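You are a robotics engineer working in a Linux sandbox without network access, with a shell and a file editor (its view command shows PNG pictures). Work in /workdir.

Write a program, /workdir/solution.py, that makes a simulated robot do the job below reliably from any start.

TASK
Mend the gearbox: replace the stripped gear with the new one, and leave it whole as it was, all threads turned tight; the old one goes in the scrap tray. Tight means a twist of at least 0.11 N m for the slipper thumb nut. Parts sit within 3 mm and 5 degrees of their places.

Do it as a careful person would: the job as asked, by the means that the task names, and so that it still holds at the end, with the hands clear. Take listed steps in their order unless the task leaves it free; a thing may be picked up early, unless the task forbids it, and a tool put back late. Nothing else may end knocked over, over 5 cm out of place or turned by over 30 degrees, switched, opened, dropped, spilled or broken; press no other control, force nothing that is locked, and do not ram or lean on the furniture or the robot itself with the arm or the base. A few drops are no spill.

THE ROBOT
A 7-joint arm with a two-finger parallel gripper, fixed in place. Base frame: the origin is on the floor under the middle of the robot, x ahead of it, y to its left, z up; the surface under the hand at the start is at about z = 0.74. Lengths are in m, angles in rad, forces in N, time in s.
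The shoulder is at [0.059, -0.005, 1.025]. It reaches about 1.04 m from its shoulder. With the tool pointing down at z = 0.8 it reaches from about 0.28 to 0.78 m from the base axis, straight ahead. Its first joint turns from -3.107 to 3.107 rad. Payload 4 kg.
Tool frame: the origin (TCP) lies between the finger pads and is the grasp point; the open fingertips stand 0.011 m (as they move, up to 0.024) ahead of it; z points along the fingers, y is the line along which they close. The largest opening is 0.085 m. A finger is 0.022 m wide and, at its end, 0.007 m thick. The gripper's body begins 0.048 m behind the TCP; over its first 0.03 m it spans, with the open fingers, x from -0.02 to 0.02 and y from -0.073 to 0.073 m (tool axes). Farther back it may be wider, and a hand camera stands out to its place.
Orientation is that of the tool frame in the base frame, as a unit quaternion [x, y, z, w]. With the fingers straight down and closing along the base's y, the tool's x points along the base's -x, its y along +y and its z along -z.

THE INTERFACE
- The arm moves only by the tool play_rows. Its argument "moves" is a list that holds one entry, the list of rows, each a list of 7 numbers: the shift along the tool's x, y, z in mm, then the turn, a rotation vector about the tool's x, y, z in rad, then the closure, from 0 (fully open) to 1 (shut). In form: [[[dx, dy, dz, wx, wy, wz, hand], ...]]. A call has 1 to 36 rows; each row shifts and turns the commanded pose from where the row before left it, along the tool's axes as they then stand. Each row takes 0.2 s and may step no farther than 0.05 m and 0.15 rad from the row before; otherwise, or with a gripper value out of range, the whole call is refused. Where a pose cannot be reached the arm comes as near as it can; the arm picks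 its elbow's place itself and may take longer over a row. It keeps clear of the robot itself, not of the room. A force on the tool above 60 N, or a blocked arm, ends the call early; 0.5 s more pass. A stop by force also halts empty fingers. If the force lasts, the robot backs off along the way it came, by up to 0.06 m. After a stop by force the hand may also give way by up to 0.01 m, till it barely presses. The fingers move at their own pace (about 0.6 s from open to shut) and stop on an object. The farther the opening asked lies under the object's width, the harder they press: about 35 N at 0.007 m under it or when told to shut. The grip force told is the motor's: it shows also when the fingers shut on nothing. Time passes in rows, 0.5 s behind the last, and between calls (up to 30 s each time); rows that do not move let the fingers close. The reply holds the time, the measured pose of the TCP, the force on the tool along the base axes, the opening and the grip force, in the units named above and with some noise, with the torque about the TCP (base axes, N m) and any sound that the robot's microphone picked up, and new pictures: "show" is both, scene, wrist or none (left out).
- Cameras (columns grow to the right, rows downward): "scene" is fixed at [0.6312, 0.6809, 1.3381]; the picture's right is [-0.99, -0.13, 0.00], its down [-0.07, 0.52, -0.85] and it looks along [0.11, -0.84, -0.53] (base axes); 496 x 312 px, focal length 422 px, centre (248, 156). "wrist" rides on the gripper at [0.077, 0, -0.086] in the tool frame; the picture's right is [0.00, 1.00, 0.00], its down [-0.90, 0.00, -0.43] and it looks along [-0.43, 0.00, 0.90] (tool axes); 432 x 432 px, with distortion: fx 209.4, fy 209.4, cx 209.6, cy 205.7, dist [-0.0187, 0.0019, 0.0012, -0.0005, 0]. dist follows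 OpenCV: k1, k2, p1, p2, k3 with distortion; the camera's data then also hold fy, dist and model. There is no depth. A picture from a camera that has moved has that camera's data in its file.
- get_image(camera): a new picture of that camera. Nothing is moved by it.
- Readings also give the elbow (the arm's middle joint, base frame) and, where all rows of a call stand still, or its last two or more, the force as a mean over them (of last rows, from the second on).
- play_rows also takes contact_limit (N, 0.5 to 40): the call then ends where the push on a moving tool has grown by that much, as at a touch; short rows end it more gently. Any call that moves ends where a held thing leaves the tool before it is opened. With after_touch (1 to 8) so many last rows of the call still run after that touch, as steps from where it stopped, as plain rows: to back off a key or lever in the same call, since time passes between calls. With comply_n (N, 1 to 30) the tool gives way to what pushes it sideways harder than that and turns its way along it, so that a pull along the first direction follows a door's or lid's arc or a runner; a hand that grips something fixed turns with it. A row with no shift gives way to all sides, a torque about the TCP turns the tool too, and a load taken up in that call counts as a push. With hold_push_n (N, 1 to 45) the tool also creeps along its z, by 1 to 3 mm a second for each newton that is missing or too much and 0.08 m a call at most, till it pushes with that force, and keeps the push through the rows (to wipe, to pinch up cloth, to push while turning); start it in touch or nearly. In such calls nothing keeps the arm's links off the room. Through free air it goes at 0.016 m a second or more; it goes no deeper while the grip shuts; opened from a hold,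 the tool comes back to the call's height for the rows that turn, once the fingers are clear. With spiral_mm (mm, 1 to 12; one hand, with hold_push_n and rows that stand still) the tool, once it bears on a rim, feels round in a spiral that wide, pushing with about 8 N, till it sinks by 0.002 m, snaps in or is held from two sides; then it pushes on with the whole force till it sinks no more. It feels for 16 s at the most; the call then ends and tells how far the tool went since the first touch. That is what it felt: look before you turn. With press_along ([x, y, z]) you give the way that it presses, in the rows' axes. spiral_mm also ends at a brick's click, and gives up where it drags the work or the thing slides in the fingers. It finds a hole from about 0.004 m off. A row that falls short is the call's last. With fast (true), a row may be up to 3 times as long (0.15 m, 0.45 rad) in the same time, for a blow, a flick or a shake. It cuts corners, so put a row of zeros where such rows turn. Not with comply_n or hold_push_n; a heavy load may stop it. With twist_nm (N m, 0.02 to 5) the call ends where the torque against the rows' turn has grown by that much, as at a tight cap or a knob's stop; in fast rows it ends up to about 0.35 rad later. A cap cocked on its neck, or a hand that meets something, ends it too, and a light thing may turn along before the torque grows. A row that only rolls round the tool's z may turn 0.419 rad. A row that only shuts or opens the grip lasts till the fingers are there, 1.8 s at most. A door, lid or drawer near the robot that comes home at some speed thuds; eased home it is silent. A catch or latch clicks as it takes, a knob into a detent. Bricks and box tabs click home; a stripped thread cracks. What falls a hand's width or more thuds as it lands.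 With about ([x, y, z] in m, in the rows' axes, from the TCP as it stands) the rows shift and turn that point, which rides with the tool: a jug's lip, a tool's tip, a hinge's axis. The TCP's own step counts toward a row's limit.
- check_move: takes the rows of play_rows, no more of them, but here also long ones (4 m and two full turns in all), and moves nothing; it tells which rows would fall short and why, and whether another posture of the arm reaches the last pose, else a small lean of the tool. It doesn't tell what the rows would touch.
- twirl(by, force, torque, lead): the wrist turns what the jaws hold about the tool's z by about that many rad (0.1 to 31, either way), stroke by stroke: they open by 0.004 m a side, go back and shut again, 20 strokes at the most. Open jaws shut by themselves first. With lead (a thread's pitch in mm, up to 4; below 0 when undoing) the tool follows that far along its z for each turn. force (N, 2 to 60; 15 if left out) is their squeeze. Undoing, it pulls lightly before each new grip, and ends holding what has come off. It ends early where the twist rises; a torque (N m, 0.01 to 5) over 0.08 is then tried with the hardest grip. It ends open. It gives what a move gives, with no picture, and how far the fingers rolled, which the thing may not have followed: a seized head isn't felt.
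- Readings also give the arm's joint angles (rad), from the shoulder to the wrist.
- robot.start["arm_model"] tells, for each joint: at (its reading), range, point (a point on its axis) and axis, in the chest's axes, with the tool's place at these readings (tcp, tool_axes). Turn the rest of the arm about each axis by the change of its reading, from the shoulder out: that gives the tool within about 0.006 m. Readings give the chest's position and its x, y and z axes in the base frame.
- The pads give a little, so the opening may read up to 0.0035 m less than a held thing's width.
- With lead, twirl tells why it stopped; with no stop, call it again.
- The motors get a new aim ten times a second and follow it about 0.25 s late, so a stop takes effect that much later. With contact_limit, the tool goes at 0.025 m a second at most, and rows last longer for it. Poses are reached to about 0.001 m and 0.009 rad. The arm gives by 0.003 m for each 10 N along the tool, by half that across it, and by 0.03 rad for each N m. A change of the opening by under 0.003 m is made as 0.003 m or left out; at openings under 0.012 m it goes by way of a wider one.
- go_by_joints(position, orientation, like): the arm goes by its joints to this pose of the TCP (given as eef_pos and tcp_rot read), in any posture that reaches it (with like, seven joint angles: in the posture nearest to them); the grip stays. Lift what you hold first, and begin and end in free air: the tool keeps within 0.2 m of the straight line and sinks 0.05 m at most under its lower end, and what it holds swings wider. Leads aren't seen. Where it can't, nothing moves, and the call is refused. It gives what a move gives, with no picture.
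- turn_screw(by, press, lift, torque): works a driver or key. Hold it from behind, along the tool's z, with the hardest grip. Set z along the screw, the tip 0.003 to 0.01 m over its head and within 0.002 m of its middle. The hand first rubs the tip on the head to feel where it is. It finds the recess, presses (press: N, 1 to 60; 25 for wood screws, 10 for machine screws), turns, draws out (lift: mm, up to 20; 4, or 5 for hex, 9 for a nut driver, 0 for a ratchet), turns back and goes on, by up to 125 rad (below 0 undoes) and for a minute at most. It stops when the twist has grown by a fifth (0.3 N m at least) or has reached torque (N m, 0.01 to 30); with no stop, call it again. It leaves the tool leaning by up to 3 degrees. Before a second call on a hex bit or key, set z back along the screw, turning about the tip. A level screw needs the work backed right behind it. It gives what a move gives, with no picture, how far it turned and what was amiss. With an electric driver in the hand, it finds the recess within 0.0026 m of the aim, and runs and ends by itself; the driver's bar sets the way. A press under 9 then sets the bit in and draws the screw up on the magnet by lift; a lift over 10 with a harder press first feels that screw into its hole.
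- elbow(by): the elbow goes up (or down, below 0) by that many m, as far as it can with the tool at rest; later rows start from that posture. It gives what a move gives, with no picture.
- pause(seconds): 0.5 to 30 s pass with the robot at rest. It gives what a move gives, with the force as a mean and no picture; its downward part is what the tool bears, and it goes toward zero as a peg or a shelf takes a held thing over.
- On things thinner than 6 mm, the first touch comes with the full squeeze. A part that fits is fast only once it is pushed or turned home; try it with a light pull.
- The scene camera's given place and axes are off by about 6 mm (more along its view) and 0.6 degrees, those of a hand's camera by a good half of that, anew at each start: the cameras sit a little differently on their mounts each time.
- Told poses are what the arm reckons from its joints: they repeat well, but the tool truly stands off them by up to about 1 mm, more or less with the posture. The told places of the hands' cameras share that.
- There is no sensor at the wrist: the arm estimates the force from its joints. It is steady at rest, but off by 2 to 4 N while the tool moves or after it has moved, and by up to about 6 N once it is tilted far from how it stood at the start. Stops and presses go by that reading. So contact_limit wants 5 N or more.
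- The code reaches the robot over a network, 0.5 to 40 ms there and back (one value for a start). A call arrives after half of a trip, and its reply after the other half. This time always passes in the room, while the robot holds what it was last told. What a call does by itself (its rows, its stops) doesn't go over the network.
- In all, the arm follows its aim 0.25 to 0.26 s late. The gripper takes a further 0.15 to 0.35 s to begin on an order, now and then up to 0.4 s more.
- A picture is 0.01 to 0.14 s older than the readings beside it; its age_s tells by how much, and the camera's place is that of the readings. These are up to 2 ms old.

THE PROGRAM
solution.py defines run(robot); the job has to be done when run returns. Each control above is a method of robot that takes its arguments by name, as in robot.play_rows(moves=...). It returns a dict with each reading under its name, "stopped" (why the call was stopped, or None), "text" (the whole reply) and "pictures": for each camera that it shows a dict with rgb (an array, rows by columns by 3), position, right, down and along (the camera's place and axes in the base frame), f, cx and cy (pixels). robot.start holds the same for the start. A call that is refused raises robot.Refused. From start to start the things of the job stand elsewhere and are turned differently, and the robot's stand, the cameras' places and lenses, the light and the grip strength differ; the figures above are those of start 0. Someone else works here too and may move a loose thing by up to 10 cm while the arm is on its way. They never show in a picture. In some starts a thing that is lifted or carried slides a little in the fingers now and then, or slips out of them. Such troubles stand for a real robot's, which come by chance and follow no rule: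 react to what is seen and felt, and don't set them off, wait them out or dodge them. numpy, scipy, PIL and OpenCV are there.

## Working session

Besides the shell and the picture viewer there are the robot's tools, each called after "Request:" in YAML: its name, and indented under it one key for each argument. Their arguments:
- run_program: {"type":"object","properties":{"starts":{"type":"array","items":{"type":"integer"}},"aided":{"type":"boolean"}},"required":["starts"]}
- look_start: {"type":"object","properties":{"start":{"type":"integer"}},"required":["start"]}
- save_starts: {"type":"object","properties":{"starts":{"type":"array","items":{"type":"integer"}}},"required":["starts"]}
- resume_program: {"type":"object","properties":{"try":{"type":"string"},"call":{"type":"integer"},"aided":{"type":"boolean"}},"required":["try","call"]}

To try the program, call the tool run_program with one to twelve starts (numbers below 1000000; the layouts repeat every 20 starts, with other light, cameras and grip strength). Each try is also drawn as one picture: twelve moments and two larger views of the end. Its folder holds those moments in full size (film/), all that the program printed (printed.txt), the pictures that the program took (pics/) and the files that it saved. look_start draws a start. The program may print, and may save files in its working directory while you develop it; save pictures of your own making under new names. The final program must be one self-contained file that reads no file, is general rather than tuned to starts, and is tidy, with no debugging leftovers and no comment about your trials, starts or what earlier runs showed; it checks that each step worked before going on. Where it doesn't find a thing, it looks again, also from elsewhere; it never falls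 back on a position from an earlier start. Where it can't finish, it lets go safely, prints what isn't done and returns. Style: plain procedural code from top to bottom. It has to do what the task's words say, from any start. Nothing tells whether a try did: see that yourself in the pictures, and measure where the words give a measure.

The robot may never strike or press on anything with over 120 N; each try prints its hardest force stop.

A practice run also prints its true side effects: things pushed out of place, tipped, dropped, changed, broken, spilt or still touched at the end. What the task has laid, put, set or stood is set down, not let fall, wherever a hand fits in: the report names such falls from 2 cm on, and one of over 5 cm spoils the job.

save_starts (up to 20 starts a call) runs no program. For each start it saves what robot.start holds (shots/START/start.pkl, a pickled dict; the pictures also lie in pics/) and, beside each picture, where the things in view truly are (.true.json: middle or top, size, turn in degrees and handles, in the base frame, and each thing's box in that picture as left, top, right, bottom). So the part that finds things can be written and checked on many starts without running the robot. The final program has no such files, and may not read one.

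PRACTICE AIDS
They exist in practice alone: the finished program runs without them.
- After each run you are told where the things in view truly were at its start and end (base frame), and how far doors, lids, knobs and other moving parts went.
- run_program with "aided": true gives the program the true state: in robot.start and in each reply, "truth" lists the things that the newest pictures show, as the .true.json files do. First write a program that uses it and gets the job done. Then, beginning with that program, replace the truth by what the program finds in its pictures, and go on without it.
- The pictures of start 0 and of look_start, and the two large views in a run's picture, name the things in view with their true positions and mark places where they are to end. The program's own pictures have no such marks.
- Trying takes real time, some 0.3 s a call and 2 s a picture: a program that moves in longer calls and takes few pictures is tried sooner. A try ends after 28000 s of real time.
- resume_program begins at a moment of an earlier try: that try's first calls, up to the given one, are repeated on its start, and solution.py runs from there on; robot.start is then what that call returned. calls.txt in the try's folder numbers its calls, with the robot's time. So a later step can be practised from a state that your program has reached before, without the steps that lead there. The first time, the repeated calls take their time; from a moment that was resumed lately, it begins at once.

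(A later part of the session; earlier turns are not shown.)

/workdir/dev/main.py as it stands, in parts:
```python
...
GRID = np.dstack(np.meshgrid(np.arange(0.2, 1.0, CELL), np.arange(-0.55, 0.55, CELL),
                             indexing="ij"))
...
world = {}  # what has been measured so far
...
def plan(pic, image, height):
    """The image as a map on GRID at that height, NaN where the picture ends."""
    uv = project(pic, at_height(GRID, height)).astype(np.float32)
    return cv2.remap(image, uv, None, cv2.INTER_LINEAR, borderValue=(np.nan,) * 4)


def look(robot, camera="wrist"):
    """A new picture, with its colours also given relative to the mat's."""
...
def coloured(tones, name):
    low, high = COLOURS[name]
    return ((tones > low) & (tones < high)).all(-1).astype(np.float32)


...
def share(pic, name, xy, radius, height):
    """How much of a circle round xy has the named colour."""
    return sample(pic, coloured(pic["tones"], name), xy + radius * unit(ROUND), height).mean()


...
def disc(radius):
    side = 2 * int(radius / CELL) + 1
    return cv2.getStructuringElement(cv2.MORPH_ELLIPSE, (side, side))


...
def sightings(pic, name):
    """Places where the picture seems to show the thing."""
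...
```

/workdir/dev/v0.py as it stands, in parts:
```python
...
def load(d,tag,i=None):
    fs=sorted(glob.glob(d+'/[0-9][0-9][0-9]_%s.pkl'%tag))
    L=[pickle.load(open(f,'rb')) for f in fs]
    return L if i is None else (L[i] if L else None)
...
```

```bash
cd /workdir; sed -n 420,1053p solution.py
```

```text
    count = int(rise / 0.008) + 1
    shift = Rotation.from_quat(arm["reply"]["tcp_rot"]).inv().apply([0, 0, 1000 * rise / count])
    play(robot, [[*shift, 0, 0, 0]] * count)
    check_hold()
    try:
        go_by_joints(robot, tcp_place(), tcp_height(), arm["yaw"])
    except robot.Refused:  # With the hand upright and drawn back, the way is simpler.
        play(robot, [[0, 0, -2, 0, -arm["pitch"] / 12, 0]] * 12 + [np.zeros(6)] * 2)
        arm["pitch"] = 0.0
        go_by_joints(robot, tcp_place(), tcp_height(), arm["yaw"])
    check_hold()


def move(robot, xy, height, yaw=None, pitch=None, step=0.035, **options):
    """A straight move of the TCP that ends at rest; True unless a touch ended it."""
    if arm["position"] is None:
        regain_pose(robot)
    start, shift = arm["position"], at_height(xy, height) - arm["position"]
    turn = 0 if yaw is None else yaw - arm["yaw"]
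    swing = 0 if pitch is None else pitch - arm["pitch"]
    count = int(np.linalg.norm(shift) / step + (abs(turn) + 2 * abs(swing)) / 0.12) + 1
    poses = [orientation(start + k * shift, arm["yaw"] + k * turn, arm["pitch"] + k * swing)
             for k in np.linspace(0, 1, count + 1)]
    rows = [np.r_[a.inv().apply(1000 * shift / count), (a.inv() * b).as_rotvec()]
            for a, b in zip(poses, poses[1:])]
    reply = play(robot, rows + [np.zeros(6)] * 2, **options)
    arm.update(position=start + shift, yaw=arm["yaw"] + turn, pitch=arm["pitch"] + swing)
    touched = "on the row's line" in (reply["stopped"] or "")
    if touched:
        arm["position"] = start + shift * ((reply["eef_pos"] - start) @ shift / (shift @ shift))
    elif reply["stopped"] or "out of reach" in reply["text"]:
        arm["position"] = None
        check_hold()
        raise Setback(f"the move fell short ({reply['stopped'] or 'out of reach'})")
    check_hold()
    return not touched


def travel(robot, xy, height, yaw=None):
    """Up to the carrying height, across, and down again."""
    elbow_aside = abs(arm["reply"]["joint angles"][2]) > 1
    astray = arm["position"] is None or np.linalg.norm(arm["position"][:2] - tcp_place()) > 0.003
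    if astray or arm["pitch"] or elbow_aside:
        regain_pose(robot)
    here = arm["position"][:2]
    if np.linalg.norm(xy - here) > 0.005:
        level = max(carrying_height(), height)
        move(robot, here, level, step=0.01 if arm["held"] else 0.035)
        move(robot, xy, level, yaw, step=0.02 if arm["held"] else 0.035)
    move(robot, xy, height, yaw, step=0.02)


def lower(robot, xy, height):
    """Lowers the tool to a height unless it meets something; gives how far it stopped short."""
    for _ in range(3):
        before = tcp_height()
        arrived = move(robot, xy, height, step=0.004, contact_limit=8)
        if arrived or tcp_height() < height + 0.001 or before - tcp_height() < 0.002:
            break
    return tcp_height() - height


def touch_down(robot, xy, height):
    """Lowers the tool till it touches; gives how far above the expected height that was."""
    for _ in range(4):
        before = tcp_height()
        move(robot, xy, height - 0.012, step=0.002, contact_limit=TOUCH_FORCE)
        if tcp_height() < height + 0.002 or before - tcp_height() < 0.002:
            break
    return tcp_height() - height


def bear_down(robot, force, seconds, **options):
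    """Pushes along the tool with that force; gives the reply's text."""
    reply = play(robot, [np.zeros(6)] * int(5 * seconds), hold_push_n=force, **options)
    arm["position"] = None
    check_hold()
    return reply["text"]


def set_opening(robot, opening):
    arm["closure"] = float(np.clip(1 - opening / FULL_OPENING, 0, 1))
    play(robot, [np.zeros(6)])


def release(robot, opening):
    arm["held"] = None
    set_opening(robot, opening)


def camera_over(xy, yaw):
    """Where the TCP stands when the wrist camera is straight above xy."""
    return xy + CAMERA_AHEAD * unit(yaw)


# ---------------------------------------------------------------- finding things

def find_gearbox(robot):
    """The rough place of the gearbox's shaft, confirmed by the nut seen from above."""
    for view in ((0.5, 0.0), (0.55, -0.2), (0.55, 0.2), (0.4, -0.35), (0.4, 0.35)):
        go_by_joints(robot, view, SURVEY, np.pi / 2)
        for camera in ("wrist", "scene"):
            pic = look(robot, camera)
            rough = rough_gearbox(pic)
            if rough is not None:
                move(robot, rough - (0.05, 0), SURVEY)
                move(robot, rough, CARRY + 0.04)
                shaft = nut_top(look(robot), rough, 0.04)
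                if shaft is not None:
                    return shaft
                move(robot, rough - (0.05, 0), SURVEY)
    raise Setback("the gearbox wasn't found")


def calibrate(robot, rough):
    """Measures the shaft and the wrist camera's true mount by viewing the nut from all round."""
    views = [(np.pi / 2, True), (np.pi / 2, False), (0.4, False), (np.pi, False),
             (1.5 * np.pi, False), (1.5 * np.pi, True), (np.pi / 2, True), (np.pi / 2, False)]
    world["shaft"] = rough
    pics = []
    for yaw, plumb in views:
        if plumb:
            move(robot, camera_over(rough, yaw), CARRY, yaw)
        else:
            move(robot, rough, HOVER, yaw)
        pics.append(look(robot))
    for span in (0.02, 0.002):
        tops = [(pic, nut_top(pic, world["shaft"], span)) for pic in pics]
        seen = [(pic, project(pic, at_height(xy, NUT_TOP))) for pic, xy in tops if xy is not None]

        def errors(guess):
            top = at_height(guess[6:], NUT_TOP)
            misses = [(project(pic, top, guess[:6]) - pixel) / 0.2 for pic, pixel in seen]
            return np.r_[np.ravel(misses), guess[:6] / (0.003, 0.003, 0.006, 0.005, 0.005, 0.005)]

        fit = least_squares(errors, np.r_[world["mount"], world["shaft"]], x_scale=0.001,
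                            loss="soft_l1")
        world.update(mount=fit.x[:6], shaft=fit.x[6:])
    if len(seen) < 6 or np.median(np.abs(fit.fun)) > 2.5:
        raise Setback("the views of the nut don't agree")
    world["heading"] = np.angle(sum(np.exp(1j * pinion_heading(pic, world["shaft"]))
                                    for pic, (_, plumb) in zip(pics, views) if plumb))


def survey(robot):
    """Finds the gearbox, then feels the top of its cover for the table's true height."""
    shaft = find_gearbox(robot)
    for _ in range(3):
        calibrate(robot, shaft)
        shaft = world["shaft"]
        move(robot, shaft, HOVER)
        set_opening(robot, 0)
        error = touch_down(robot, shaft, COVER_TOP + FINGERTIP)
        move(robot, shaft, HOVER + error)
        set_opening(robot, FULL_OPENING)
        world["table"] += error
        if abs(error) < 0.003:
            world["mount"][:3] += error * np.array([0, 0.43, -0.9])
            # The fingers straddle the gearbox sideways, clear of the pinion.
            world["yaw"] = (world["heading"] - 1.0) % np.pi + 1.0
            world["headings"] = dict.fromkeys(PARTS, world["heading"])
            return
    raise Setback("the gearbox's height stays uncertain")


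def on_gearbox(robot, name):
    """Looks whether the part sits on the gearbox."""
    part, shaft = PARTS[name], world["shaft"]
    travel(robot, shaft, HOVER, world["yaw"])
    set_opening(robot, max(part["gape"], 0.05))
    pic = look(robot)
    if name == "cover":
        motor = shaft + PINION["distance"] * unit(world["heading"])
        return share(pic, "purple", motor, 0.011, PINION["top"]) < 0.35
    return share(pic, name, shaft, 0.82 * part["radius"], part["seat"] + part["face"]) > 0.38


def sightings(pic, name):
    """Places where the picture seems to show the thing."""
    if name == "cover":
        return greyed_places(pic)
    if name == "tray":
        return patches(pic, name, TRAY["sides"], TRAY["rim"])
    if name == "nut":  # On its side it is narrower, and striped by highlights.
        return patches(pic, name, (0.015, 0.02), PARTS[name]["face"], gaps=0.003)
    colours = (name, "underside") if name == "plate" else (name,)
    return [xy for colour in colours
            for xy in patches(pic, colour, [2 * PARTS[name]["radius"]] * 2, PARTS[name]["face"])]


def sightings_near(pic, name, xy):
    return [seen for seen in sightings(pic, name) if np.linalg.norm(seen - xy) < 0.12]


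def view_from(robot, place, xy, height, yaw):
    """A picture of xy with the TCP at that place, from higher up where the gearbox is near."""
    crowded = min(np.linalg.norm(p - world["shaft"]) for p in (place, xy)) < CLEARANCE
    travel(robot, place, CARRY if crowded else height, yaw)
    pic = look(robot)
    for other, last in world["places"].items():
        world["places"][other] = next((seen for seen in sightings_near(pic, other, last)
                                       if np.linalg.norm(seen - world["shaft"]) > 0.08), last)
    return pic


def how_it_lies(robot, name, xy):
    """Views a part from three sides to tell which way up it is; None if it is something else."""
    for _ in range(3):
        pics = [view_from(robot, xy + (0, aside), xy, 0.1, yaw)
                for aside, yaw in ((0.11, np.pi), (-0.11, np.pi), (0, 1.0))]
        pose = resting_pose(pics, name, xy)
        if pose["fit"] < 0.28:
            break
        if np.linalg.norm(pose["xy"] - xy) < 0.7 * PARTS[name]["radius"]:
            return pose
        xy = pose["xy"]
    return None


def inspect_cover(robot, xy):
    """Measures the cover from beyond its nose, where its walls show as sharp lines."""
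    heading = world["headings"]["cover"]
    for _ in range(5):
        pic = view_from(robot, xy, xy, 0.11, nearest_yaw(xy, heading + np.pi))
        seen = (sightings_near(pic, "cover", xy) + [xy])[0]
        if np.linalg.norm(seen - xy) > 0.03:
            xy = seen
            continue
        pose, fit = cover_pose(pic, xy)
        as_expected = np.linalg.norm(pose[:2] - xy) < 0.005 and np.cos(pose[2] - heading) > 0.98
        if as_expected and fit > 0.06:
            return dict(xy=pose[:2], foot=0.0, tilt=0, heading=pose[2])
        found = how_it_lies(robot, "cover", seen)
        if not found or found["tilt"]:
            return found
        xy, heading = found["xy"], found["heading"]
    return None


def inspect(robot, name, xy):
    """Measures a thing from straight above; None if it isn't near xy."""
    if name == "cover":
        return inspect_cover(robot, xy)
    for _ in range(3):
        height = CARRY if name == "tray" else 0.085
        pic = view_from(robot, camera_over(xy, world["yaw"]), xy, height, world["yaw"])
        near = sightings_near(pic, name, xy)
        if not near:
            return None
        last, xy = xy, near[0]
        if np.linalg.norm(xy - last) < 0.008:
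            break
    if name == "tray":
        return dict(xy=xy)
    # The apparent size tells whether the new gear is still up on its peg.
    part, heading, fits = PARTS[name], world["headings"][name], []
    for foot in (0.0, PEG_HEIGHT) if name == "new gear" else (0.0,):
        circle = (name, part["radius"], foot + part["face"])
        centre, fit = search_circles(pic, xy, 0.005, [circle])
        centre, _, scatter = fit_circle(pic, centre, *circle)
        fits.append(dict(xy=centre, foot=foot, tilt=0, heading=heading, fit=fit, scatter=scatter))
    found = max(fits, key=lambda pose: pose["fit"])
    if name not in FALLS:
        return found if found["fit"] > 0.6 else None
    upright = found["fit"] > 0.5 and found["scatter"] < 0.00014
    return found if upright else how_it_lies(robot, name, xy)


def candidates(robot, name):
    """Yields places worth a close look: where the thing last was, then what wider views show."""
    if name in world["places"]:
        yield world["places"][name]
    shifts = ((0, 0), (-0.16, 0), (-0.1, 0.16), (-0.1, -0.16), (-0.28, 0.12), (-0.28, -0.12))
    for height, yaw in ((CARRY + 0.04, world["yaw"]), (HOVER, 1.5 * np.pi)):
        for view in world["shaft"] + shifts:
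            travel(robot, view * max(1, 0.36 / np.linalg.norm(view)), height, yaw)
            pics = [look(robot)] if name == "cover" else [look(robot), look(robot, "scene")]
            for xy in [xy for pic in pics for xy in sightings(pic, name)[:2]]:
                if 0.3 < np.linalg.norm(xy) < 0.9:
                    yield xy


def locate(robot, name):
    for xy in candidates(robot, name):
        found = inspect(robot, name, xy)
        if found:
            world["places"][name] = found["xy"]
            return found
    raise Setback(f"the {name} wasn't found")


def in_tray(robot, name):
    """Looks whether the part lies in the tray."""
    inside = within(locate(robot, "tray")["xy"], TRAY["sides"][1] / 2)
    pic = look(robot)
    seen = coloured(plan(pic, pic["tones"], TRAY["floor"] + PARTS[name]["face"]), name)
    return seen[inside].sum() * CELL ** 2 > 0.5 * np.pi * PARTS[name]["radius"] ** 2


def room_on_mat(robot, name):
    """For each cell of GRID, how far a new picture shows the mat round it free for the part."""
    pic = look(robot)
    bare = coloured(plan(pic, pic["tones"], 0), "mat").astype(np.uint8)
    bare = cv2.morphologyEx(bare, cv2.MORPH_CLOSE, disc(0.003))
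    if name in world["places"]:
        bare[within(world["places"][name], PARTS[name]["radius"] + 0.003)] = 1
    for other, xy in world["places"].items():
        if other != name and other in PARTS:
            bare[within(xy, PARTS[other]["radius"] + 0.015)] = 0
    return cv2.distanceTransform(bare, cv2.DIST_L2, 5) * CELL


def free_spot(robot, name):
    """Bare mat between the robot and the gearbox, with room for the part and the fingers."""
    shaft = world["shaft"]
    allowed = within(0, np.linalg.norm(shaft) - 0.09) & ~within(0, 0.36)
    allowed &= ~within(shaft, CLEARANCE + 0.01)
    for view in (shaft, 0.7 * shaft, 0.7 * shaft + (0, 0.15), 0.7 * shaft - (0, 0.15)):
        travel(robot, view, carrying_height())
        spots = GRID[allowed & (room_on_mat(robot, name) > PARTS[name]["radius"] + 0.03)]
        if len(spots):
            return spots[np.argmin(np.linalg.norm(spots - shaft, axis=1))]
    raise Setback("there is no free spot on the mat")


def free_lane(robot, name, xy):
    """A spot near xy, and a yaw at which the hand can lie almost flat over bare mat there."""
    for aside in (0.1, -0.1, 0.25, -0.25):
        travel(robot, np.array([0.42, aside]), CARRY + 0.1, np.pi)
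        room, side = room_on_mat(robot, name), np.sign(aside)
        lane = np.min([np.roll(room, -int(side * along / CELL), axis=1)
                       for along in np.arange(-0.1, 0.31, 0.02)], axis=0)
        allowed = within((0, -0.3 * side), 0.68) & ~within(0, 0.36) & (GRID[..., 0] > 0.3)
        spots = GRID[allowed & (lane > 0.07)]
        if len(spots):
            return spots[np.argmin(np.linalg.norm(spots - xy, axis=1))], np.pi - side * np.pi / 2
    raise Setback("there is no room to right it")


def roomiest_yaw(name, xy, height, wanted, turns=ROUND, room=None):
    """The wanted yaw, turned as little as keeps the hand clear and the fingertips over bare mat."""
    shaft, toward = world["shaft"], unit(world["heading"])
    things = [(shaft, 0.015, COVER_TOP), (shaft, 0.03, 0.085),
              (shaft + 0.028 * toward, 0.016, 0.085), (shaft - 0.028 * toward, 0.025, 0.07)]
    for other, place in world["places"].items():
        if other == "tray":
            things.append((place, 0.06, TRAY["rim"]))
        elif other != name:
            things.append((place, PARTS[other]["radius"], max(PARTS[other]["face"], 0.012)))
    # The hand as upright cylinders: tool x, tool y, radius, and lower end relative to the TCP.
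    finger = PARTS[name]["gape"] / 2 + 0.004
    hand = [(x, side * y, radius, low) for side in (1, -1) for x, y, radius, low in (
        (0, finger, 0.012, -FINGERTIP), (0, 0.04, 0.02, 0.015), (0, 0.05, 0.03, 0.048),
        (0.04, 0, 0.03, 0.07), (CAMERA_AHEAD, 0.025, 0.025, 0.07))]

    def merit(yaw):
        blocked = sum(abs(np.sin(yaw - other)) < 0.6 for other in world["blocked"])
        gaps = [np.linalg.norm(xy - x * unit(yaw) + y * unit(yaw + np.pi / 2) - place) - r - radius
                for x, y, r, low in hand for place, radius, top in things
                if top + 0.005 > height + low]
        value = min(gaps + [0.008]) + 0.001 * np.cos(yaw - wanted) - 0.01 * blocked
        if room is not None:
            tips = np.array([xy + x * unit(yaw) + y * unit(yaw + np.pi / 2)
                             for x in (-0.01, 0, 0.01) for y in (finger, -finger)])
            value += 2 * np.minimum(at_places(room, tips), 0.006).mean()
        return value

    yaws = nearest_yaw(xy, wanted + turns)
    return max(yaws[np.cos(yaws - wanted - turns) > 0.999], key=merit)


# ---------------------------------------------------------------- handling the parts

def reach_down(robot, name, xy, height, slack=0.003):
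    """Lowers the open fingers round a part."""
    set_opening(robot, PARTS[name]["gape"])
    if lower(robot, xy, height) > slack:
        world["blocked"].append(arm["yaw"])
        raise Setback("the fingers can't get round it")


def grip(robot, name, xy, foot=0.0, heading=0.0, width=None):
    """Shuts on a part, and notes how it sits along and about the tool's axes."""
    set_opening(robot, PARTS[name]["shut"])
    arm.update(held=name, width=width or PARTS[name]["width"], reach=tcp_height() - foot,
               ahead=(xy - tcp_place()) @ unit(arm["yaw"]), turn=heading - arm["yaw"])
    if not holding():
        release(robot, PARTS[name]["gape"])
        raise Setback("the fingers didn't get hold of it")


def twirl(robot, sense, **options):
    """Turns the nut some two turns; gives the angle turned and the reply's text."""
    reply = note(robot.twirl(by=13 * sense, lead=1000 * NUT_PITCH * sense, force=30, **options))
    arm.update(position=None, held=None,
               closure=float(np.clip(1 - reply["opening"] / FULL_OPENING, 0, 1)))
    if reply["opening"] < PARTS["nut"]["width"] - 0.004:
        raise Setback("it isn't between the fingers")
    return abs(reply["fingers rolled"]), reply["text"]


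def reach_for_nut(robot, raised):
    """Centres the open fingers on the nut, which stands that much above its seat."""
    nut = PARTS["nut"]
    travel(robot, world["shaft"], HOVER, world["yaw"])
    reach_down(robot, "nut", world["shaft"], nut["seat"] + nut["reach"] + raised)


def undo_nut(robot):
    turned = 0
    for _ in range(6):
        reach_for_nut(robot, min(turned * NUT_PITCH / (2 * np.pi), NUT_TRAVEL))
        angle, text = twirl(robot, -1)
        turned += angle
        if "come off" in text:
            arm.update(held="nut", width=PARTS["nut"]["width"], reach=PARTS["nut"]["reach"],
                       ahead=0.0, turn=world["heading"] - arm["yaw"], closure=1.0)
            return check_hold()
    raise Setback("it doesn't come off its thread")


def tighten_nut(robot):
    """Runs the nut down until a fresh grip meets the full torque almost at once."""
    turned = 0
    for _ in range(8):
        angle, text = twirl(robot, 1, torque=NUT_TORQUE)
        turned += angle
        raised = NUT_TRAVEL - turned * NUT_PITCH / (2 * np.pi)
        if "rose to the torque" in text and angle < 1.5 and raised < 0.0015:
            return
        reach_for_nut(robot, max(raised, 0))
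    raise Setback("it doesn't come tight")


def take_off(robot, name):
    part, shaft = PARTS[name], world["shaft"]
    if name == "nut":
        undo_nut(robot)
    else:
        reach_down(robot, name, shaft, part["seat"] + part["reach"])
        grip(robot, name, shaft, part["seat"], world["heading"])
    move(robot, shaft, carrying_height(), step=0.008)


def approach(robot, name, xy, height, wanted, turns):
    """Brings the open fingers down round a part that lies on the mat."""
    crowded = np.linalg.norm(xy - world["shaft"]) < CLEARANCE
    room = room_on_mat(robot, name) if height < FINGERTIP + 0.008 else None
    travel(robot, xy, HOVER if crowded else height + max(0.04, PARTS[name]["face"]),
           roomiest_yaw(name, xy, height, wanted, turns, room))
    reach_down(robot, name, xy, height, slack=0.007)


def pad_height(pitch):
    """The TCP's height at which the pads' lowest corners just clear the mat."""
    return FINGERTIP * np.cos(pitch) + FINGER_WIDTH / 2 * abs(np.sin(pitch))


def tip_over(robot, name, xy, tilt, yaw):
    """Grips a part with the hand leaning one way and sets it down with it flat the other way."""
    shape, tip = FALLS[name]["shape"], FALLS[name]["tip"]
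    pitch, swing = FLAT_PITCH - tip, PARTS[name]["face"] + 0.045
    before, after = (rims(shape, angle)[0, :, 2].mean() for angle in (tilt, tilt - tip))
    offset = np.array([-0.008, pad_height(pitch) - before])
    place = xy + offset[0] * unit(yaw)
    move(robot, tcp_place(), swing, step=0.01)
    move(robot, place, swing, yaw, pitch)
    reach_down(robot, name, place, pad_height(pitch))
    grip(robot, name, xy, width=2 * shape[0][1])
    move(robot, place, swing, step=0.008)
    offset = offset @ unit(np.array([0, np.pi / 2]) - tip)
    place = xy + offset[0] * unit(yaw)
    move(robot, place, swing, pitch=FLAT_PITCH)
    lower(robot, place, max(after + offset[1], pad_height(FLAT_PITCH)) + 0.001)
    release(robot, PARTS[name]["gape"])
    move(robot, place, swing, step=0.01)


def stand_up(robot, name, xy, tilt, heading):
    """Carries a fallen part as it lies to a free lane, and tips it back onto its foot there."""
    spot, yaw = free_lane(robot, name, xy)
    turns = ROUND if tilt == np.pi else np.array([0, np.pi])
    approach(robot, name, xy, FINGERTIP, heading + np.pi, turns)
    grip(robot, name, xy, 0.0, heading, 2 * FALLS[name]["shape"][0][1])
    across = yaw if tilt == np.pi else nearest_yaw(spot, yaw + np.pi - arm["turn"])
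    set_down(robot, name, spot, 0, PARTS[name]["gape"], across)
    world["upside down"] = False
    while tilt > 1.2:
        tip_over(robot, name, spot, tilt, yaw)
        tilt -= FALLS[name]["tip"]


def room_beside(robot, name, found):
    """The sides from which the fingers could pass a part on the mat, and the room on each."""
    sides = found["heading"] + np.array([np.pi / 2, -np.pi / 2]) if found["tilt"] else ROUND
    return sides, at_places(room_on_mat(robot, name), found["xy"] + 0.035 * unit(sides))


def pull_clear(robot, name, found):
    """Takes a part that lies against something with the pads' edges, and parks it in the open."""
    sides, room = room_beside(robot, name, found)
    away = sides[np.argmax(room)]
    turns = ROUND[np.abs(np.cos(ROUND)) > 0.85]
    approach(robot, name, found["xy"] + 0.007 * unit(away), FINGERTIP, away, turns)
    length = FALLS[name]["shape"][0][3]
    grip(robot, name, found["xy"], 0.0, found["heading"], length if found["tilt"] else None)
    world["blocked"].clear()
    park(robot, name)


def pick_up(robot, name):
    found = locate(robot, name)
    if name in ("nut", "spring"):  # These can roll up to other things; two grips then take turns.
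        doubtful = found["fit"] < 0.8 and not world["blocked"]
        if doubtful and room_beside(robot, name, found)[1].min() < 0.01:
            world["blocked"].append(found["heading"])
        if len(world["blocked"]) % 2:
            pull_clear(robot, name, found)
            found = locate(robot, name)
    if found["tilt"] or world["upside down"]:
        stand_up(robot, name, found["xy"], found["tilt"] or np.pi, found["heading"])
        found = locate(robot, name)
        if found["tilt"]:
            raise Setback("it has fallen over again")
    turns = ROUND
    if name == "cover":  # The wrist must be able to bring it to the gearbox's heading.
        yaws = world["yaw"] + turns
        turns = turns[np.cos(nearest_yaw(world["shaft"], yaws) - yaws) > 0.9999]
    approach(robot, name, found["xy"], found["foot"] + PARTS[name]["reach"],
             world["yaw"] + found["heading"] - world["heading"], turns)
    grip(robot, name, found["xy"], found["foot"], found["heading"])


def set_down(robot, name, xy, floor, opening, yaw=None):
    height = floor + arm["reach"]
    travel(robot, xy, height + 0.02, yaw or roomiest_yaw(name, xy, height, world["yaw"]))
    if touch_down(robot, xy, height) > 0.01:
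        world["blocked"].append(arm["yaw"])
        raise Setback("something is in the way")
    release(robot, opening)
    world["places"][name], world["headings"][name] = xy, arm["yaw"] + arm["turn"]
    move(robot, xy, height + 0.04, step=0.01)


def park(robot, name):
    set_down(robot, name, free_spot(robot, name), 0, PARTS[name]["gape"])


def scrap(robot, name):
    set_down(robot, name, locate(robot, "tray")["xy"], TRAY["floor"], PARTS[name]["width"] + 0.007)
    if not in_tray(robot, name):
        raise Setback("it isn't in the tray")


def put_on(robot, name):
    part = PARTS[name]
    yaw = world["yaw"]
    if name == "cover":
        yaw = nearest_yaw(world["shaft"], world["heading"] - arm["turn"])
    aim = world["shaft"] - arm["ahead"] * unit(yaw)
    travel(robot, aim, NUT_TOP + arm["reach"] + 0.006, yaw)
    home = part["seat"] + arm["reach"] + {"nut": NUT_TRAVEL, "cover": 0.0015}.get(name, 0)
    touch_down(robot, aim + 0.5 * (aim - tcp_place()), home)
    if name == "nut":
        bear_down(robot, TOUCH_FORCE, 2)
    if tcp_height() > home + 0.0015:
        bear_down(robot, 8, 1, spiral_mm=4)
    if name == "nut" and tcp_height() < home - 0.004:
        world["upside down"] = True
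        raise Setback("it slides over the thread, so it is upside down")
    if not -0.006 < tcp_height() - home < 0.0015:
        raise Setback("it doesn't go down to its seat")
    if name == "nut":
        tighten_nut(robot)
    elif name == "cover" and "snap" not in bear_down(robot, COVER_PUSH, 3):
        raise Setback("it doesn't snap on")
    release(robot, part["gape"])
    world["places"].pop(name, None)
    if not on_gearbox(robot, name):
        raise Setback("it isn't on the gearbox")


def handle(robot, name, step):
    """Takes the part from wherever it is and does the step with it, again after a setback."""
    world.update({"blocked": [], "upside down": False})
    for _ in range(TRIES):
        try:
            if arm["held"]:
                park(robot, name)
            if on_gearbox(robot, name):
                take_off(robot, name)
            elif step is scrap and in_tray(robot, name):
                return
            else:
                pick_up(robot, name)
            step(robot, name)
            return
        except (Setback, robot.Refused) as setback:
            print(f"{name}: {setback}")
    raise Setback(f"no success with the {name} in {TRIES} tries")


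def withdraw(robot):
    """Sets down what is still held and takes the hand away."""
    try:
        if arm["held"]:
            park(robot, arm["held"])
        travel(robot, 0.45 * tcp_place() / np.linalg.norm(tcp_place()), CARRY + 0.04)
    except (Setback, robot.Refused) as setback:
        print(f"The hand isn't clear: {setback}")


def run(robot):
    joints = np.array(robot.start["arm_model"]["point"])
    shoulder, elbow, wrist = joints[1], joints[3], joints[5]
    arm.update(reply=robot.start, closure=0.0, held=None, position=None, yaw=np.pi / 2,
               shoulder=np.array([*joints[0, :2], shoulder[2]]) + robot.start["chest position"],
               length=np.linalg.norm(elbow - shoulder) + np.linalg.norm(wrist - elbow),
               hand=np.linalg.norm(robot.start["arm_model"]["tcp"] - wrist))
    world.update(table=0.74, mount=np.zeros(6), mat={}, places={})
    steps = [(name, park) for name in ("cover", "nut", "spring", "plate")]
    steps += [("old gear", scrap)]
    steps += [(name, put_on) for name in ("new gear", "plate", "spring", "nut", "cover")]
    try:
        survey(robot)
        locate(robot, "tray")
        while steps:
            handle(robot, *steps[0])
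            steps.pop(0)
        print("The gearbox is mended.")
    except (Setback, robot.Refused) as setback:
        print(f"Stopped: {setback}. Not done: "
              + ", ".join(f"{step.__name__.replace('_', ' ')} the {name}" for name, step in steps))
    withdraw(robot)
```

```bash
cd /workdir; ls runs | tail -20; ls runs/041* | head -30; cat dev/off.py; cat dev/mkexp.py; cat dev/e11.py; cat dev/wrap.py
```

```text
038_start182
038_start186
038_start188
038_start189
038_start191
038_start193
038_start194
039_start182
040_start191
041_start310
041_start311
041_start312
041_start313
041_start314
041_start315
041_start316
041_start317
041_start318
041_start319
w18
runs/041_start310:
calls.txt
film
film.png
pics
printed.txt
solution.py

runs/041_start311:
calls.txt
film
film.png
pics
printed.txt
solution.py

runs/041_start312:
calls.txt
film
film.png
pics
printed.txt
solution.py

runs/041_start313:
calls.txt
film
film.png
pics
printed.txt
from v0 import *
import main as M
np.set_printoptions(suppress=True,precision=2,linewidth=200)
C=pickle.load(open('/workdir/dev/calib.pkl','rb'))
class Fake:
    def __init__(s,pic): s.pic=pic
    def get_image(s,camera): return {'pictures':{camera:s.pic}}
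def L(D,cam='wrist'): return M.look(Fake(D['pic']),cam)
def setup(d,cal=True):
    M.world.clear(); M.world.update(table=0.74,mat={},mount=np.zeros(6))
    p=L(load(d,'over',0))
    if cal: M.world['mount']=C[d,0][:6].copy()
    return p
def P(f):
    D=pickle.load(open(f,'rb')); M.world.clear(); M.world.update(D['world']); return D,L(D,D['camera'])
def pf(d,n): return glob.glob('/workdir/runs/%s/%03d_*.pkl'%(d,n))[0]
NM={'cover':'gear cover','nut':'slipper thumb nut','spring':'slipper spring','plate':'slipper plate','old gear':'stripped gear','new gear':'new gear','tray':'scrap tray'}
"""usage: mkexp.py TRY PICNUM expfile : builds solution.py that resumes with the world of that picture"""
import sys,glob,pickle,numpy as np
np.set_printoptions(precision=8)
d,n,exp=sys.argv[1:4]
D=pickle.load(open(glob.glob('/workdir/runs/%s/%03d_*.pkl'%(d,int(n)))[0],'rb'))
w=repr(D['world']).replace('array(','np.array(').replace('dtype=float32','dtype=np.float32')
s=open('/workdir/dev/main.py').read()+open('/workdir/dev/wrap.py').read()
s+='''
def truth(robot,name):
    r=robot.get_image(camera='wrist')
    return [(t['centre'],t['yaw'],t['tilt']) for t in r['truth'] if 'centre' in t and _NAMES.get(t['name'])==name]
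def _run(robot):
    world.update(%s)
    R=Rotation.from_quat(robot.start['tcp_rot']).as_matrix()
    arm.update(reply=robot.start,closure=float(np.clip(1-robot.start['opening']/FULL_OPENING,0,1)),held=None,position=None,yaw=np.arctan2(-R[1,0],-R[0,0])%%(2*np.pi),shoulder=np.array([.06,0,1.025]),length=.735,hand=.3095)
    exp(robot)
'''%w
open('/workdir/solution.py','w').write(s+open(exp).read())
def exp(robot):
    TR=globals(); TR['TRIES']=5
    handle(robot,'spring',park); print(truth(robot,'spring'),_D['calls'])


# ======== development wrapper ========
import copy as _copy, sys as _sys, pickle as _pk, inspect as _ins, traceback as _tb
np.set_printoptions(suppress=True, precision=2, linewidth=200)
_KEYS=('time_s','eef_pos','tcp_rot','contact_force','ft_torque','opening','grasp_force','joint angles','elbow','chest','joints allow','mean force')
_DROP={}
_D={'drops':0,'n':0,'calls':0,'truth':{}}
_NAMES={'gear cover':'cover','slipper thumb nut':'nut','slipper spring':'spring','slipper plate':'plate','stripped gear':'old gear','new gear':'new gear','scrap tray':'tray'}
def _stack():
    return [f.function for f in _ins.stack(0)[2:] if f.function in globals() and f.function not in ('run','_run','play','note','look','handle')][::-1]
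def _log(*a): print(*a,file=_D['f'])
class _Spy:
    def __init__(s,r): s.r=r; s.start=r.start; s.Refused=r.Refused
    def __getattr__(s,k):
        def call(**kw):
            st=_stack(); drop=False
            if k=='play_rows' and len(kw)==1 and arm['held'] in _DROP and st[-1]=='move' and _D['drops']<_DROP.get('max',4) and 'stand_up' not in st:
                rows=kw['moves'][0]; w=[np.hypot(x[0],x[1])>1 for x in rows]
                if _D['rng'].random()<_DROP[arm['held']]*(sum(w)+_DROP.get('vertical',.15)*len(rows)):
                    j=int(_D['rng'].integers(max(len(rows)-3,1))); rows=[list(x) for x in rows[:j+4]]
                    for x in rows[j:]: x[6]=1-(arm['reply']['opening']+.012)/.085
                    kw=dict(moves=[rows+[[0]*6+[rows[-1][6]]]*3]); drop=True; _D['drops']+=1
            r=getattr(s.r,k)(**kw); _D['calls']+=1
            if drop:
                r['stopped']='the held thing left the tool'; t=s.r.get_image(camera='scene')['truth']; _D['calls']+=1
                t=[(np.round((np.array(x['centre'])-np.r_[world['shaft'],.74])*1e3).tolist(),x['tilt']) for x in t if 'centre' in x and _NAMES.get(x['name'])==arm['held']]
                print('DROP',_D['calls'],arm['held'],st[0],np.round((np.array(r['eef_pos'])-np.r_[world['shaft'],.74])*1e3),t); _log('   DROP',t)
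            if k=='get_image':
                cam=kw['camera']; tag='-'.join(st[-2:])+'_'+str(_D.get('part','')).replace(' ','')
                _pk.dump({'pic':r['pictures'][cam],'camera':cam,'truth':r.get('truth'),'reply':{k:v for k,v in arm['reply'].items() if k!='pictures'},'world':_copy.deepcopy(world),'held':arm['held']},open('%03d_%s.pkl'%(_D['n'],tag),'wb'))
                ch=[]
                for t in r.get('truth') or []:
                    if 'centre' in t and t['name'] in _NAMES:
                        v=(t['centre'],t['yaw'],t['tilt']); n=_NAMES[t['name']]
                        if _D['truth'].get(n)!=v: ch.append('%s %s %s %s'%(n,*v))
                        _D['truth'][n]=v
                _log('#%d pic %03d %s %s'%(_D['calls'],_D['n'],cam,tag),ch or ''); _D['n']+=1
            else:
                extra=[l[:110] for l in r['text'].split('\n') if not l.startswith(_KEYS)]
                extra=['touch' if 'as much as was asked' in l else l for l in extra]
                o={a:b for a,b in kw.items() if a not in('moves','position','orientation','like')}
                if extra or o or k!='play_rows' or st[-1]=='set_opening':
                    _log('#%d'%_D['calls'],k,'>'.join(st),o or '','t',r['time_s'],'p',r['eef_pos'],'F',r['contact_force'],'Tz',r['ft_torque'][2],'o',r['opening'],'g',r['grasp_force'],extra or '')
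            return r
        return call
def _trace(name):
    f=globals()[name]
    def g(*a,**k):
        if name=='handle': _D['part']=a[1]; _log('==',a[1],a[2].__name__)
        try: out=f(*a,**k)
        except Setback as e:
            if not hasattr(e,'seen'): e.seen=1; _log('   !! #%d'%_D['calls'],name,e,arm['reply']['eef_pos'],arm['reply']['opening'],arm['reply']['grasp_force'],arm['reply']['stopped'],[l for l in arm['reply']['text'].split('\n') if 'heard' in l])
            raise
        if name=='survey': _log('   survey',{k:np.round(np.array(world[k])*1000,2) for k in('table','mount','shaft')},np.degrees(world['heading']))
        elif name=='grip': _log('   ahead %.2f turn %.1f'%(arm['ahead']*1e3,np.degrees(arm['turn'])))
        elif name in('inspect','resting_pose','how_it_lies'):
            if name!='how_it_lies': _log('   ',name,a[1],out and {k:np.round(np.array(v)*(57.3 if k in('heading','tilt') else 1000),1).tolist() for k,v in out.items()})
        elif name=='free_lane': _log('   lane',out)
        elif out is not None: _log('   ',name,np.round(np.array(out)*1000,1) if not isinstance(out,(bool,np.bool_)) else out)
        return out
    g.__name__=name; globals()[name]=g
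for _n in ('pull_clear','how_it_lies','resting_pose','free_lane','lower','stand_up','tip_over','handle','survey','grip','inspect','touch_down','on_gearbox','free_spot','roomiest_yaw','check_hold','put_on','pick_up','take_off','scrap','park'): _trace(_n)
_run=run
def run(robot):
    _D['rng']=np.random.default_rng(int(sum(p['rgb'].sum() for p in list(robot.start['pictures'].values())[:1]))+_DROP.get('seed',0))
    _D['f']=open('log.txt','w',buffering=1)
    try: _run(_Spy(robot))
    except Exception: _log(_tb.format_exc()); print(_tb.format_exc()[-700:])
```

```bash
cd /workdir/runs/041_start310; cat printed.txt; ls pics | wc -l; ls pics | head -200 | tr '\n' ' '; wc -l calls.txt; cut -c1-160 calls.txt | sed -n 1,5p
```

```text
spring: it isn't in the fingers
spring: the spring wasn't found
spring: the spring wasn't found
spring: the spring wasn't found
spring: the spring wasn't found
spring: the spring wasn't found
spring: the spring wasn't found
spring: the spring wasn't found
Stopped: no success with the spring in 8 tries. Not done: put on the spring, put on the nut, put on the cover
592
000_scene.json 000_scene.png 000_wrist.json 000_wrist.png 002_wrist.json 002_wrist.png 006_wrist.json 006_wrist.png 008_wrist.json 008_wrist.png 010_wrist.json 010_wrist.png 013_wrist.json 013_wrist.png 016_wrist.json 016_wrist.png 018_wrist.json 018_wrist.png 021_wrist.json 021_wrist.png 024_wrist.json 024_wrist.png 026_wrist.json 026_wrist.png 034_wrist.json 034_wrist.png 035_scene.json 035_scene.png 039_wrist.json 039_wrist.png 044_wrist.json 044_wrist.png 050_wrist.json 050_wrist.png 057_wrist.json 057_wrist.png 071_wrist.json 071_wrist.png 098_wrist.json 098_wrist.png 1001_wrist.json 1001_wrist.png 1002_scene.json 1002_scene.png 1006_wrist.json 1006_wrist.png 1007_scene.json 1007_scene.png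 1011_wrist.json 1011_wrist.png 1015_wrist.json 1015_wrist.png 1016_scene.json 1016_scene.png 1020_wrist.json 1020_wrist.png 1021_scene.json 1021_scene.png 1025_wrist.json 1025_wrist.png 1026_scene.json 1026_scene.png 1030_wrist.json 1030_wrist.png 1034_wrist.json 1034_wrist.png 1039_wrist.json 1039_wrist.png 1040_scene.json 1040_scene.png 1044_wrist.json 1044_wrist.png 110_wrist.json 110_wrist.png 117_wrist.json 117_wrist.png 129_wrist.json 129_wrist.png 135_wrist.json 135_wrist.png 147_wrist.json 147_wrist.png 156_wrist.json 156_wrist.png 167_wrist.json 167_wrist.png 168_wrist.json 168_wrist.png 173_wrist.json 173_wrist.png 175_wrist.json 175_wrist.png 176_scene.json 176_scene.png 180_wrist.json 180_wrist.png 184_wrist.json 184_wrist.png 203_wrist.json 203_wrist.png 206_wrist.json 206_wrist.png 211_wrist.json 211_wrist.png 212_wrist.json 212_wrist.png 227_wrist.json 227_wrist.png 230_wrist.json 230_wrist.png 234_wrist.json 234_wrist.png 235_wrist.json 235_wrist.png 251_wrist.json 251_wrist.png 255_wrist.json 255_wrist.png 259_wrist.json 259_wrist.png 260_scene.json 260_scene.png 264_wrist.json 264_wrist.png 265_scene.json 265_scene.png 269_wrist.json 269_wrist.png 273_wrist.json 273_wrist.png 277_wrist.json 277_wrist.png 278_scene.json 278_scene.png 282_wrist.json 282_wrist.png 283_scene.json 283_scene.png 287_wrist.json 287_wrist.png 291_wrist.json 291_wrist.png 292_scene.json 292_scene.png 296_wrist.json 296_wrist.png 300_wrist.json 300_wrist.png 304_wrist.json 304_wrist.png 305_scene.json 305_scene.png 310_wrist.json 310_wrist.png 311_scene.json 311_scene.png 315_wrist.json 315_wrist.png 316_scene.json 316_scene.png 320_wrist.json 320_wrist.png 324_wrist.json 324_wrist.png 328_wrist.json 328_wrist.png 329_scene.json 329_scene.png 333_wrist.json 333_wrist.png 334_scene.json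 334_scene.png 339_wrist.json 339_wrist.png 343_wrist.json 343_wrist.png 344_scene.json 344_scene.png 348_wrist.json 348_wrist.png 353_wrist.json 353_wrist.png 354_scene.json 354_scene.png 358_wrist.json 358_wrist.png 363_wrist.json 363_wrist.png 367_wrist.json 367_wrist.png 371_wrist.json 371_wrist.png 372_scene.json 372_scene.png 376_wrist.json 376_wrist.png 380_wrist.json 380_wrist.png 381_scene.json 381_scene.png 1019 calls.txt
1 3.6 s go_by_joints
2 3.6 s get_image
3 4.9 s play_rows
4 6.8 s play_rows
5 6.8 s get_image
```

View /workdir/runs/041_start310/film.png

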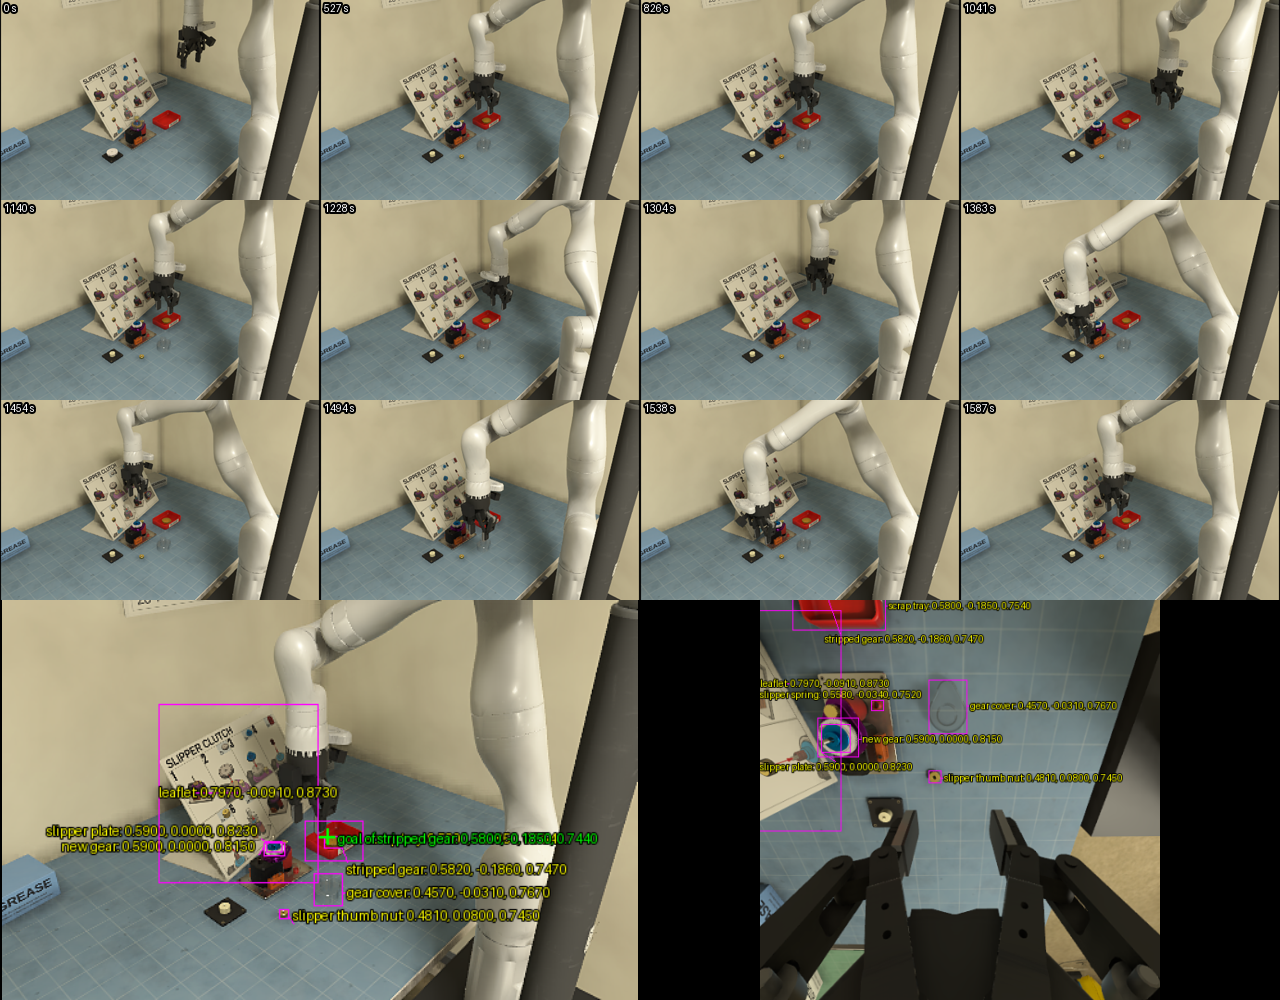

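```bash
cd /workdir/runs/041_start310; sed -n 236,275p calls.txt | tr '\n' ';'; cat > /tmp/m.py <<'E'
import cv2,sys,numpy as np
fs=sys.argv[2:]
ims=[cv2.resize(cv2.imread(f),None,fx=1.5,fy=1.5,interpolation=cv2.INTER_CUBIC) for f in fs]
for i,f in zip(ims,fs): cv2.putText(i,f.split('/')[-1],(5,20),0,.6,(0,255,255),1)
while len(ims)%2: ims.append(ims[0]*0)
cv2.imwrite(sys.argv[1],np.vstack([np.hstack(ims[i:i+2]) for i in range(0,len(ims),2)]))
E
python3 /tmp/m.py /workdir/m1.png pics/251_wrist.png pics/255_wrist.png pics/259_wrist.png pics/264_wrist.png
```

```text
236 527.5 s get_image;237 527.5 s get_image;238 528.9 s play_rows;239 530.8 s play_rows;240 531.9 s play_rows;241 531.9 s get_image;242 533.2 s play_rows;243 534.5 s play_rows;244 535.6 s play_rows;245 535.6 s get_image;246 537.1 s play_rows;247 538.4 s play_rows;248 539.5 s play_rows;249 539.5 s get_image;250 539.5 s get_image;251 540.7 s play_rows;252 543.6 s play_rows;253 544.7 s play_rows;254 544.7 s get_image;255 544.8 s get_image;256 546.1 s play_rows;257 548.5 s play_rows;258 549.5 s play_rows;259 549.5 s get_image;260 551.1 s play_rows;261 553.4 s play_rows;262 554.5 s play_rows;263 554.5 s get_image;264 554.5 s get_image;265 555.9 s play_rows;266 558.2 s play_rows;267 559.3 s play_rows;268 559.3 s get_image;269 560.6 s play_rows;270 561.7 s play_rows;271 562.8 s play_rows;272 562.8 s get_image;273 564.3 s play_rows;274 567.2 s play_rows;275 568.3 s play_rows;
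```

View /workdir/m1.png

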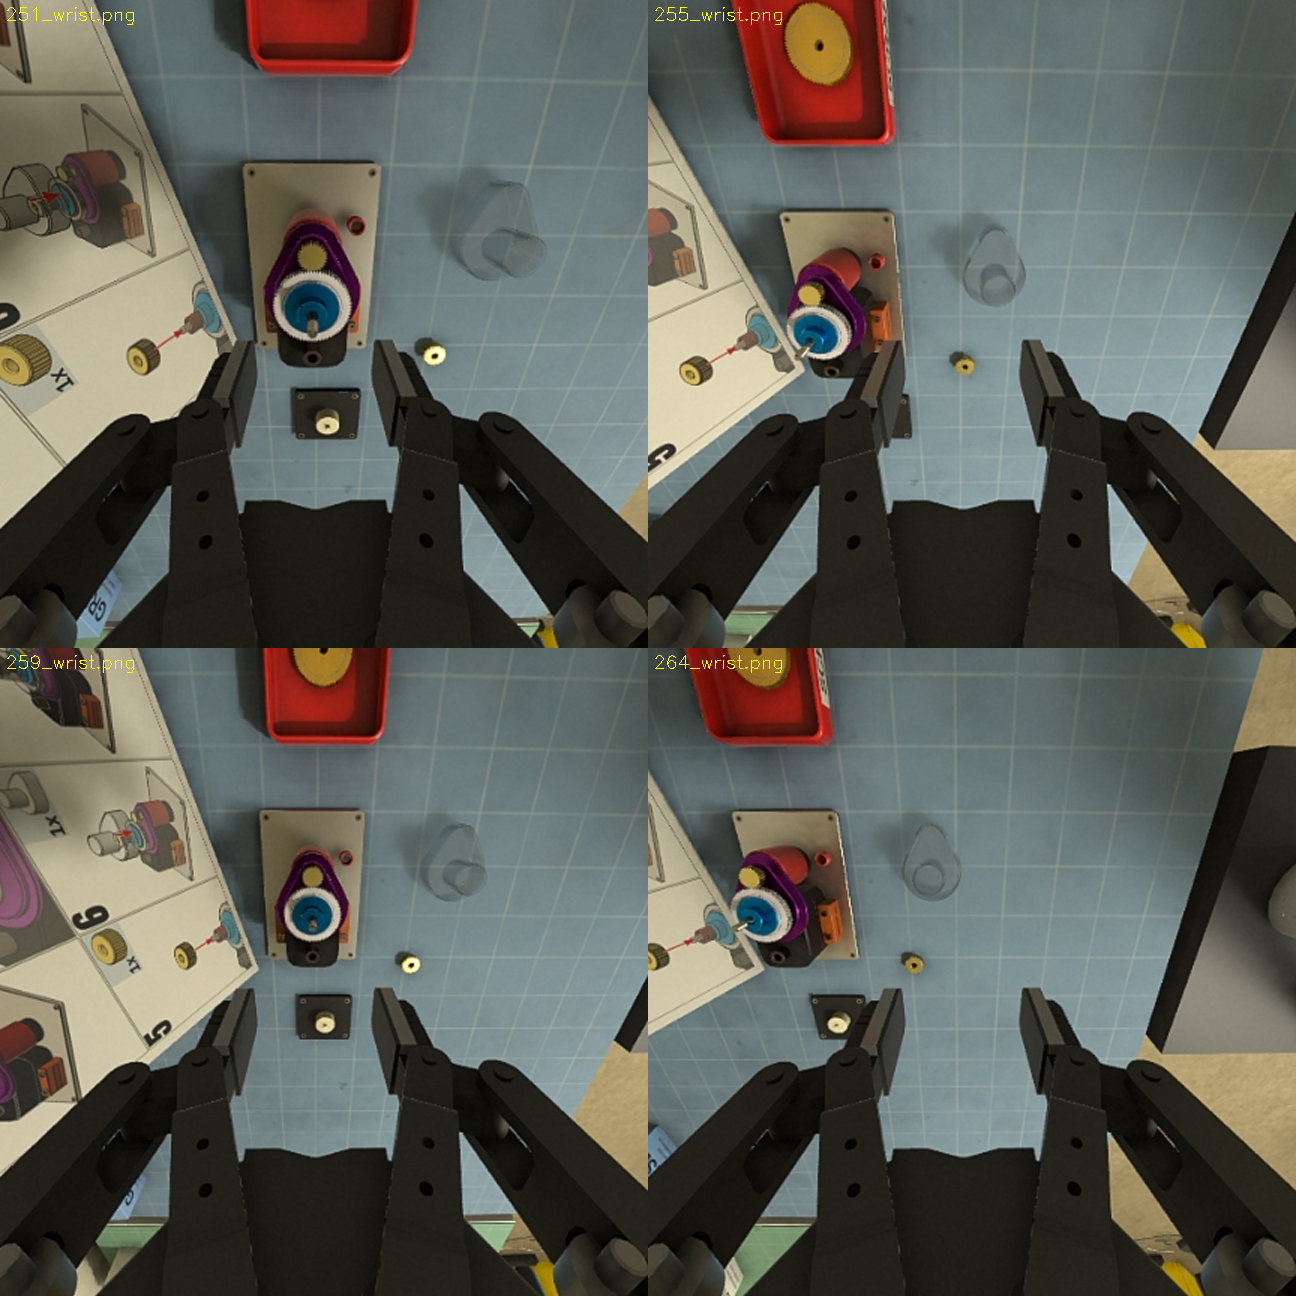

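```bash
cd /workdir/dev; cat ../runs/041_start310/pics/251_wrist.json; echo; cat > t310.py <<'E'
import json,cv2,numpy as np,main as M
np.set_printoptions(suppress=True,precision=3,linewidth=200)
class Fake:
    def __init__(s,pic): s.pic=pic
    def get_image(s,camera): return {'pictures':{camera:s.pic}}
def LP(f):
    j=json.load(open(f+'.json')); j={k:(np.array(v) if isinstance(v,list) else v) for k,v in j.items()}
    j['rgb']=cv2.imread(f+'.png')[...,::-1]
    return M.look(Fake(j),'wrist')
M.world.update(table=.74,mount=np.zeros(6),mat={},places={})
d='/workdir/runs/041_start310/pics/'
LP(d+'002_wrist')
for n in (251,255,259,264,269):
    pic=LP(d+'%d_wrist'%n)
    mask=M.coloured(M.plan(pic,pic['tones'],.012),'spring').astype(np.uint8)
    mask=cv2.morphologyEx(mask,cv2.MORPH_OPEN,M.disc(.002)); mask=cv2.morphologyEx(mask,cv2.MORPH_CLOSE,M.disc(.002))
    for o in cv2.findContours(mask,cv2.RETR_EXTERNAL,cv2.CHAIN_APPROX_NONE)[0]:
        (c,r),s,_=cv2.minAreaRect(o); xy=M.GRID[0,0]+M.CELL*np.array([r,c])
        if np.linalg.norm(xy-(.558,-.034))<.05: print(n,xy,(np.sort(s)+1)*1.5,M.share(pic,'mat',xy,.024,0))
    print('  ->',M.sightings(pic,'spring'))
E
python3 t310.py
```

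```text
{"position": [0.5895, -0.0769, 0.9758], "right": [-1.0, -0.0054, 0.003], "down": [-0.0036, 0.9033, 0.4291], "along": [-0.0051, 0.4291, -0.9033], "f": 209.4, "cx": 209.6, "cy": 205.7, "fy": 209.4, "dist": [-0.0187, 0.0019, 0.0012, -0.0005, 0], "model": "radial", "age_s": 0.037}
251 [ 0.59  -0.036] [18.86  40.529] 0.0
251 [ 0.56  -0.036] [12.107 13.167] 0.24497461
  -> []
255 [ 0.589 -0.033] [32.579 43.772] 0.0
255 [0.562 0.004] [4.682 4.682] 0.18413077
255 [0.551 0.008] [3.621 3.621] 0.38718888
255 [ 0.558 -0.036] [16.5 18. ] 0.28034255
  -> []
259 [ 0.59  -0.038] [15.216 37.624] 0.0
259 [ 0.56  -0.036] [12.107 14.228] 0.26503542
  -> []
264 [ 0.579 -0.037] [44.905 56.998] 0.0
264 [0.545 0.01 ] [11.557 20.034] 0.44356075
  -> [array([0.545, 0.01 ])]
269 [ 0.581 -0.047] [3.621 3.621] 0.0
269 [0.564 0.012] [3.621 5.743] 0.2264307
269 [ 0.559 -0.034] [14.228 15.289] 0.27083334
  -> []
```

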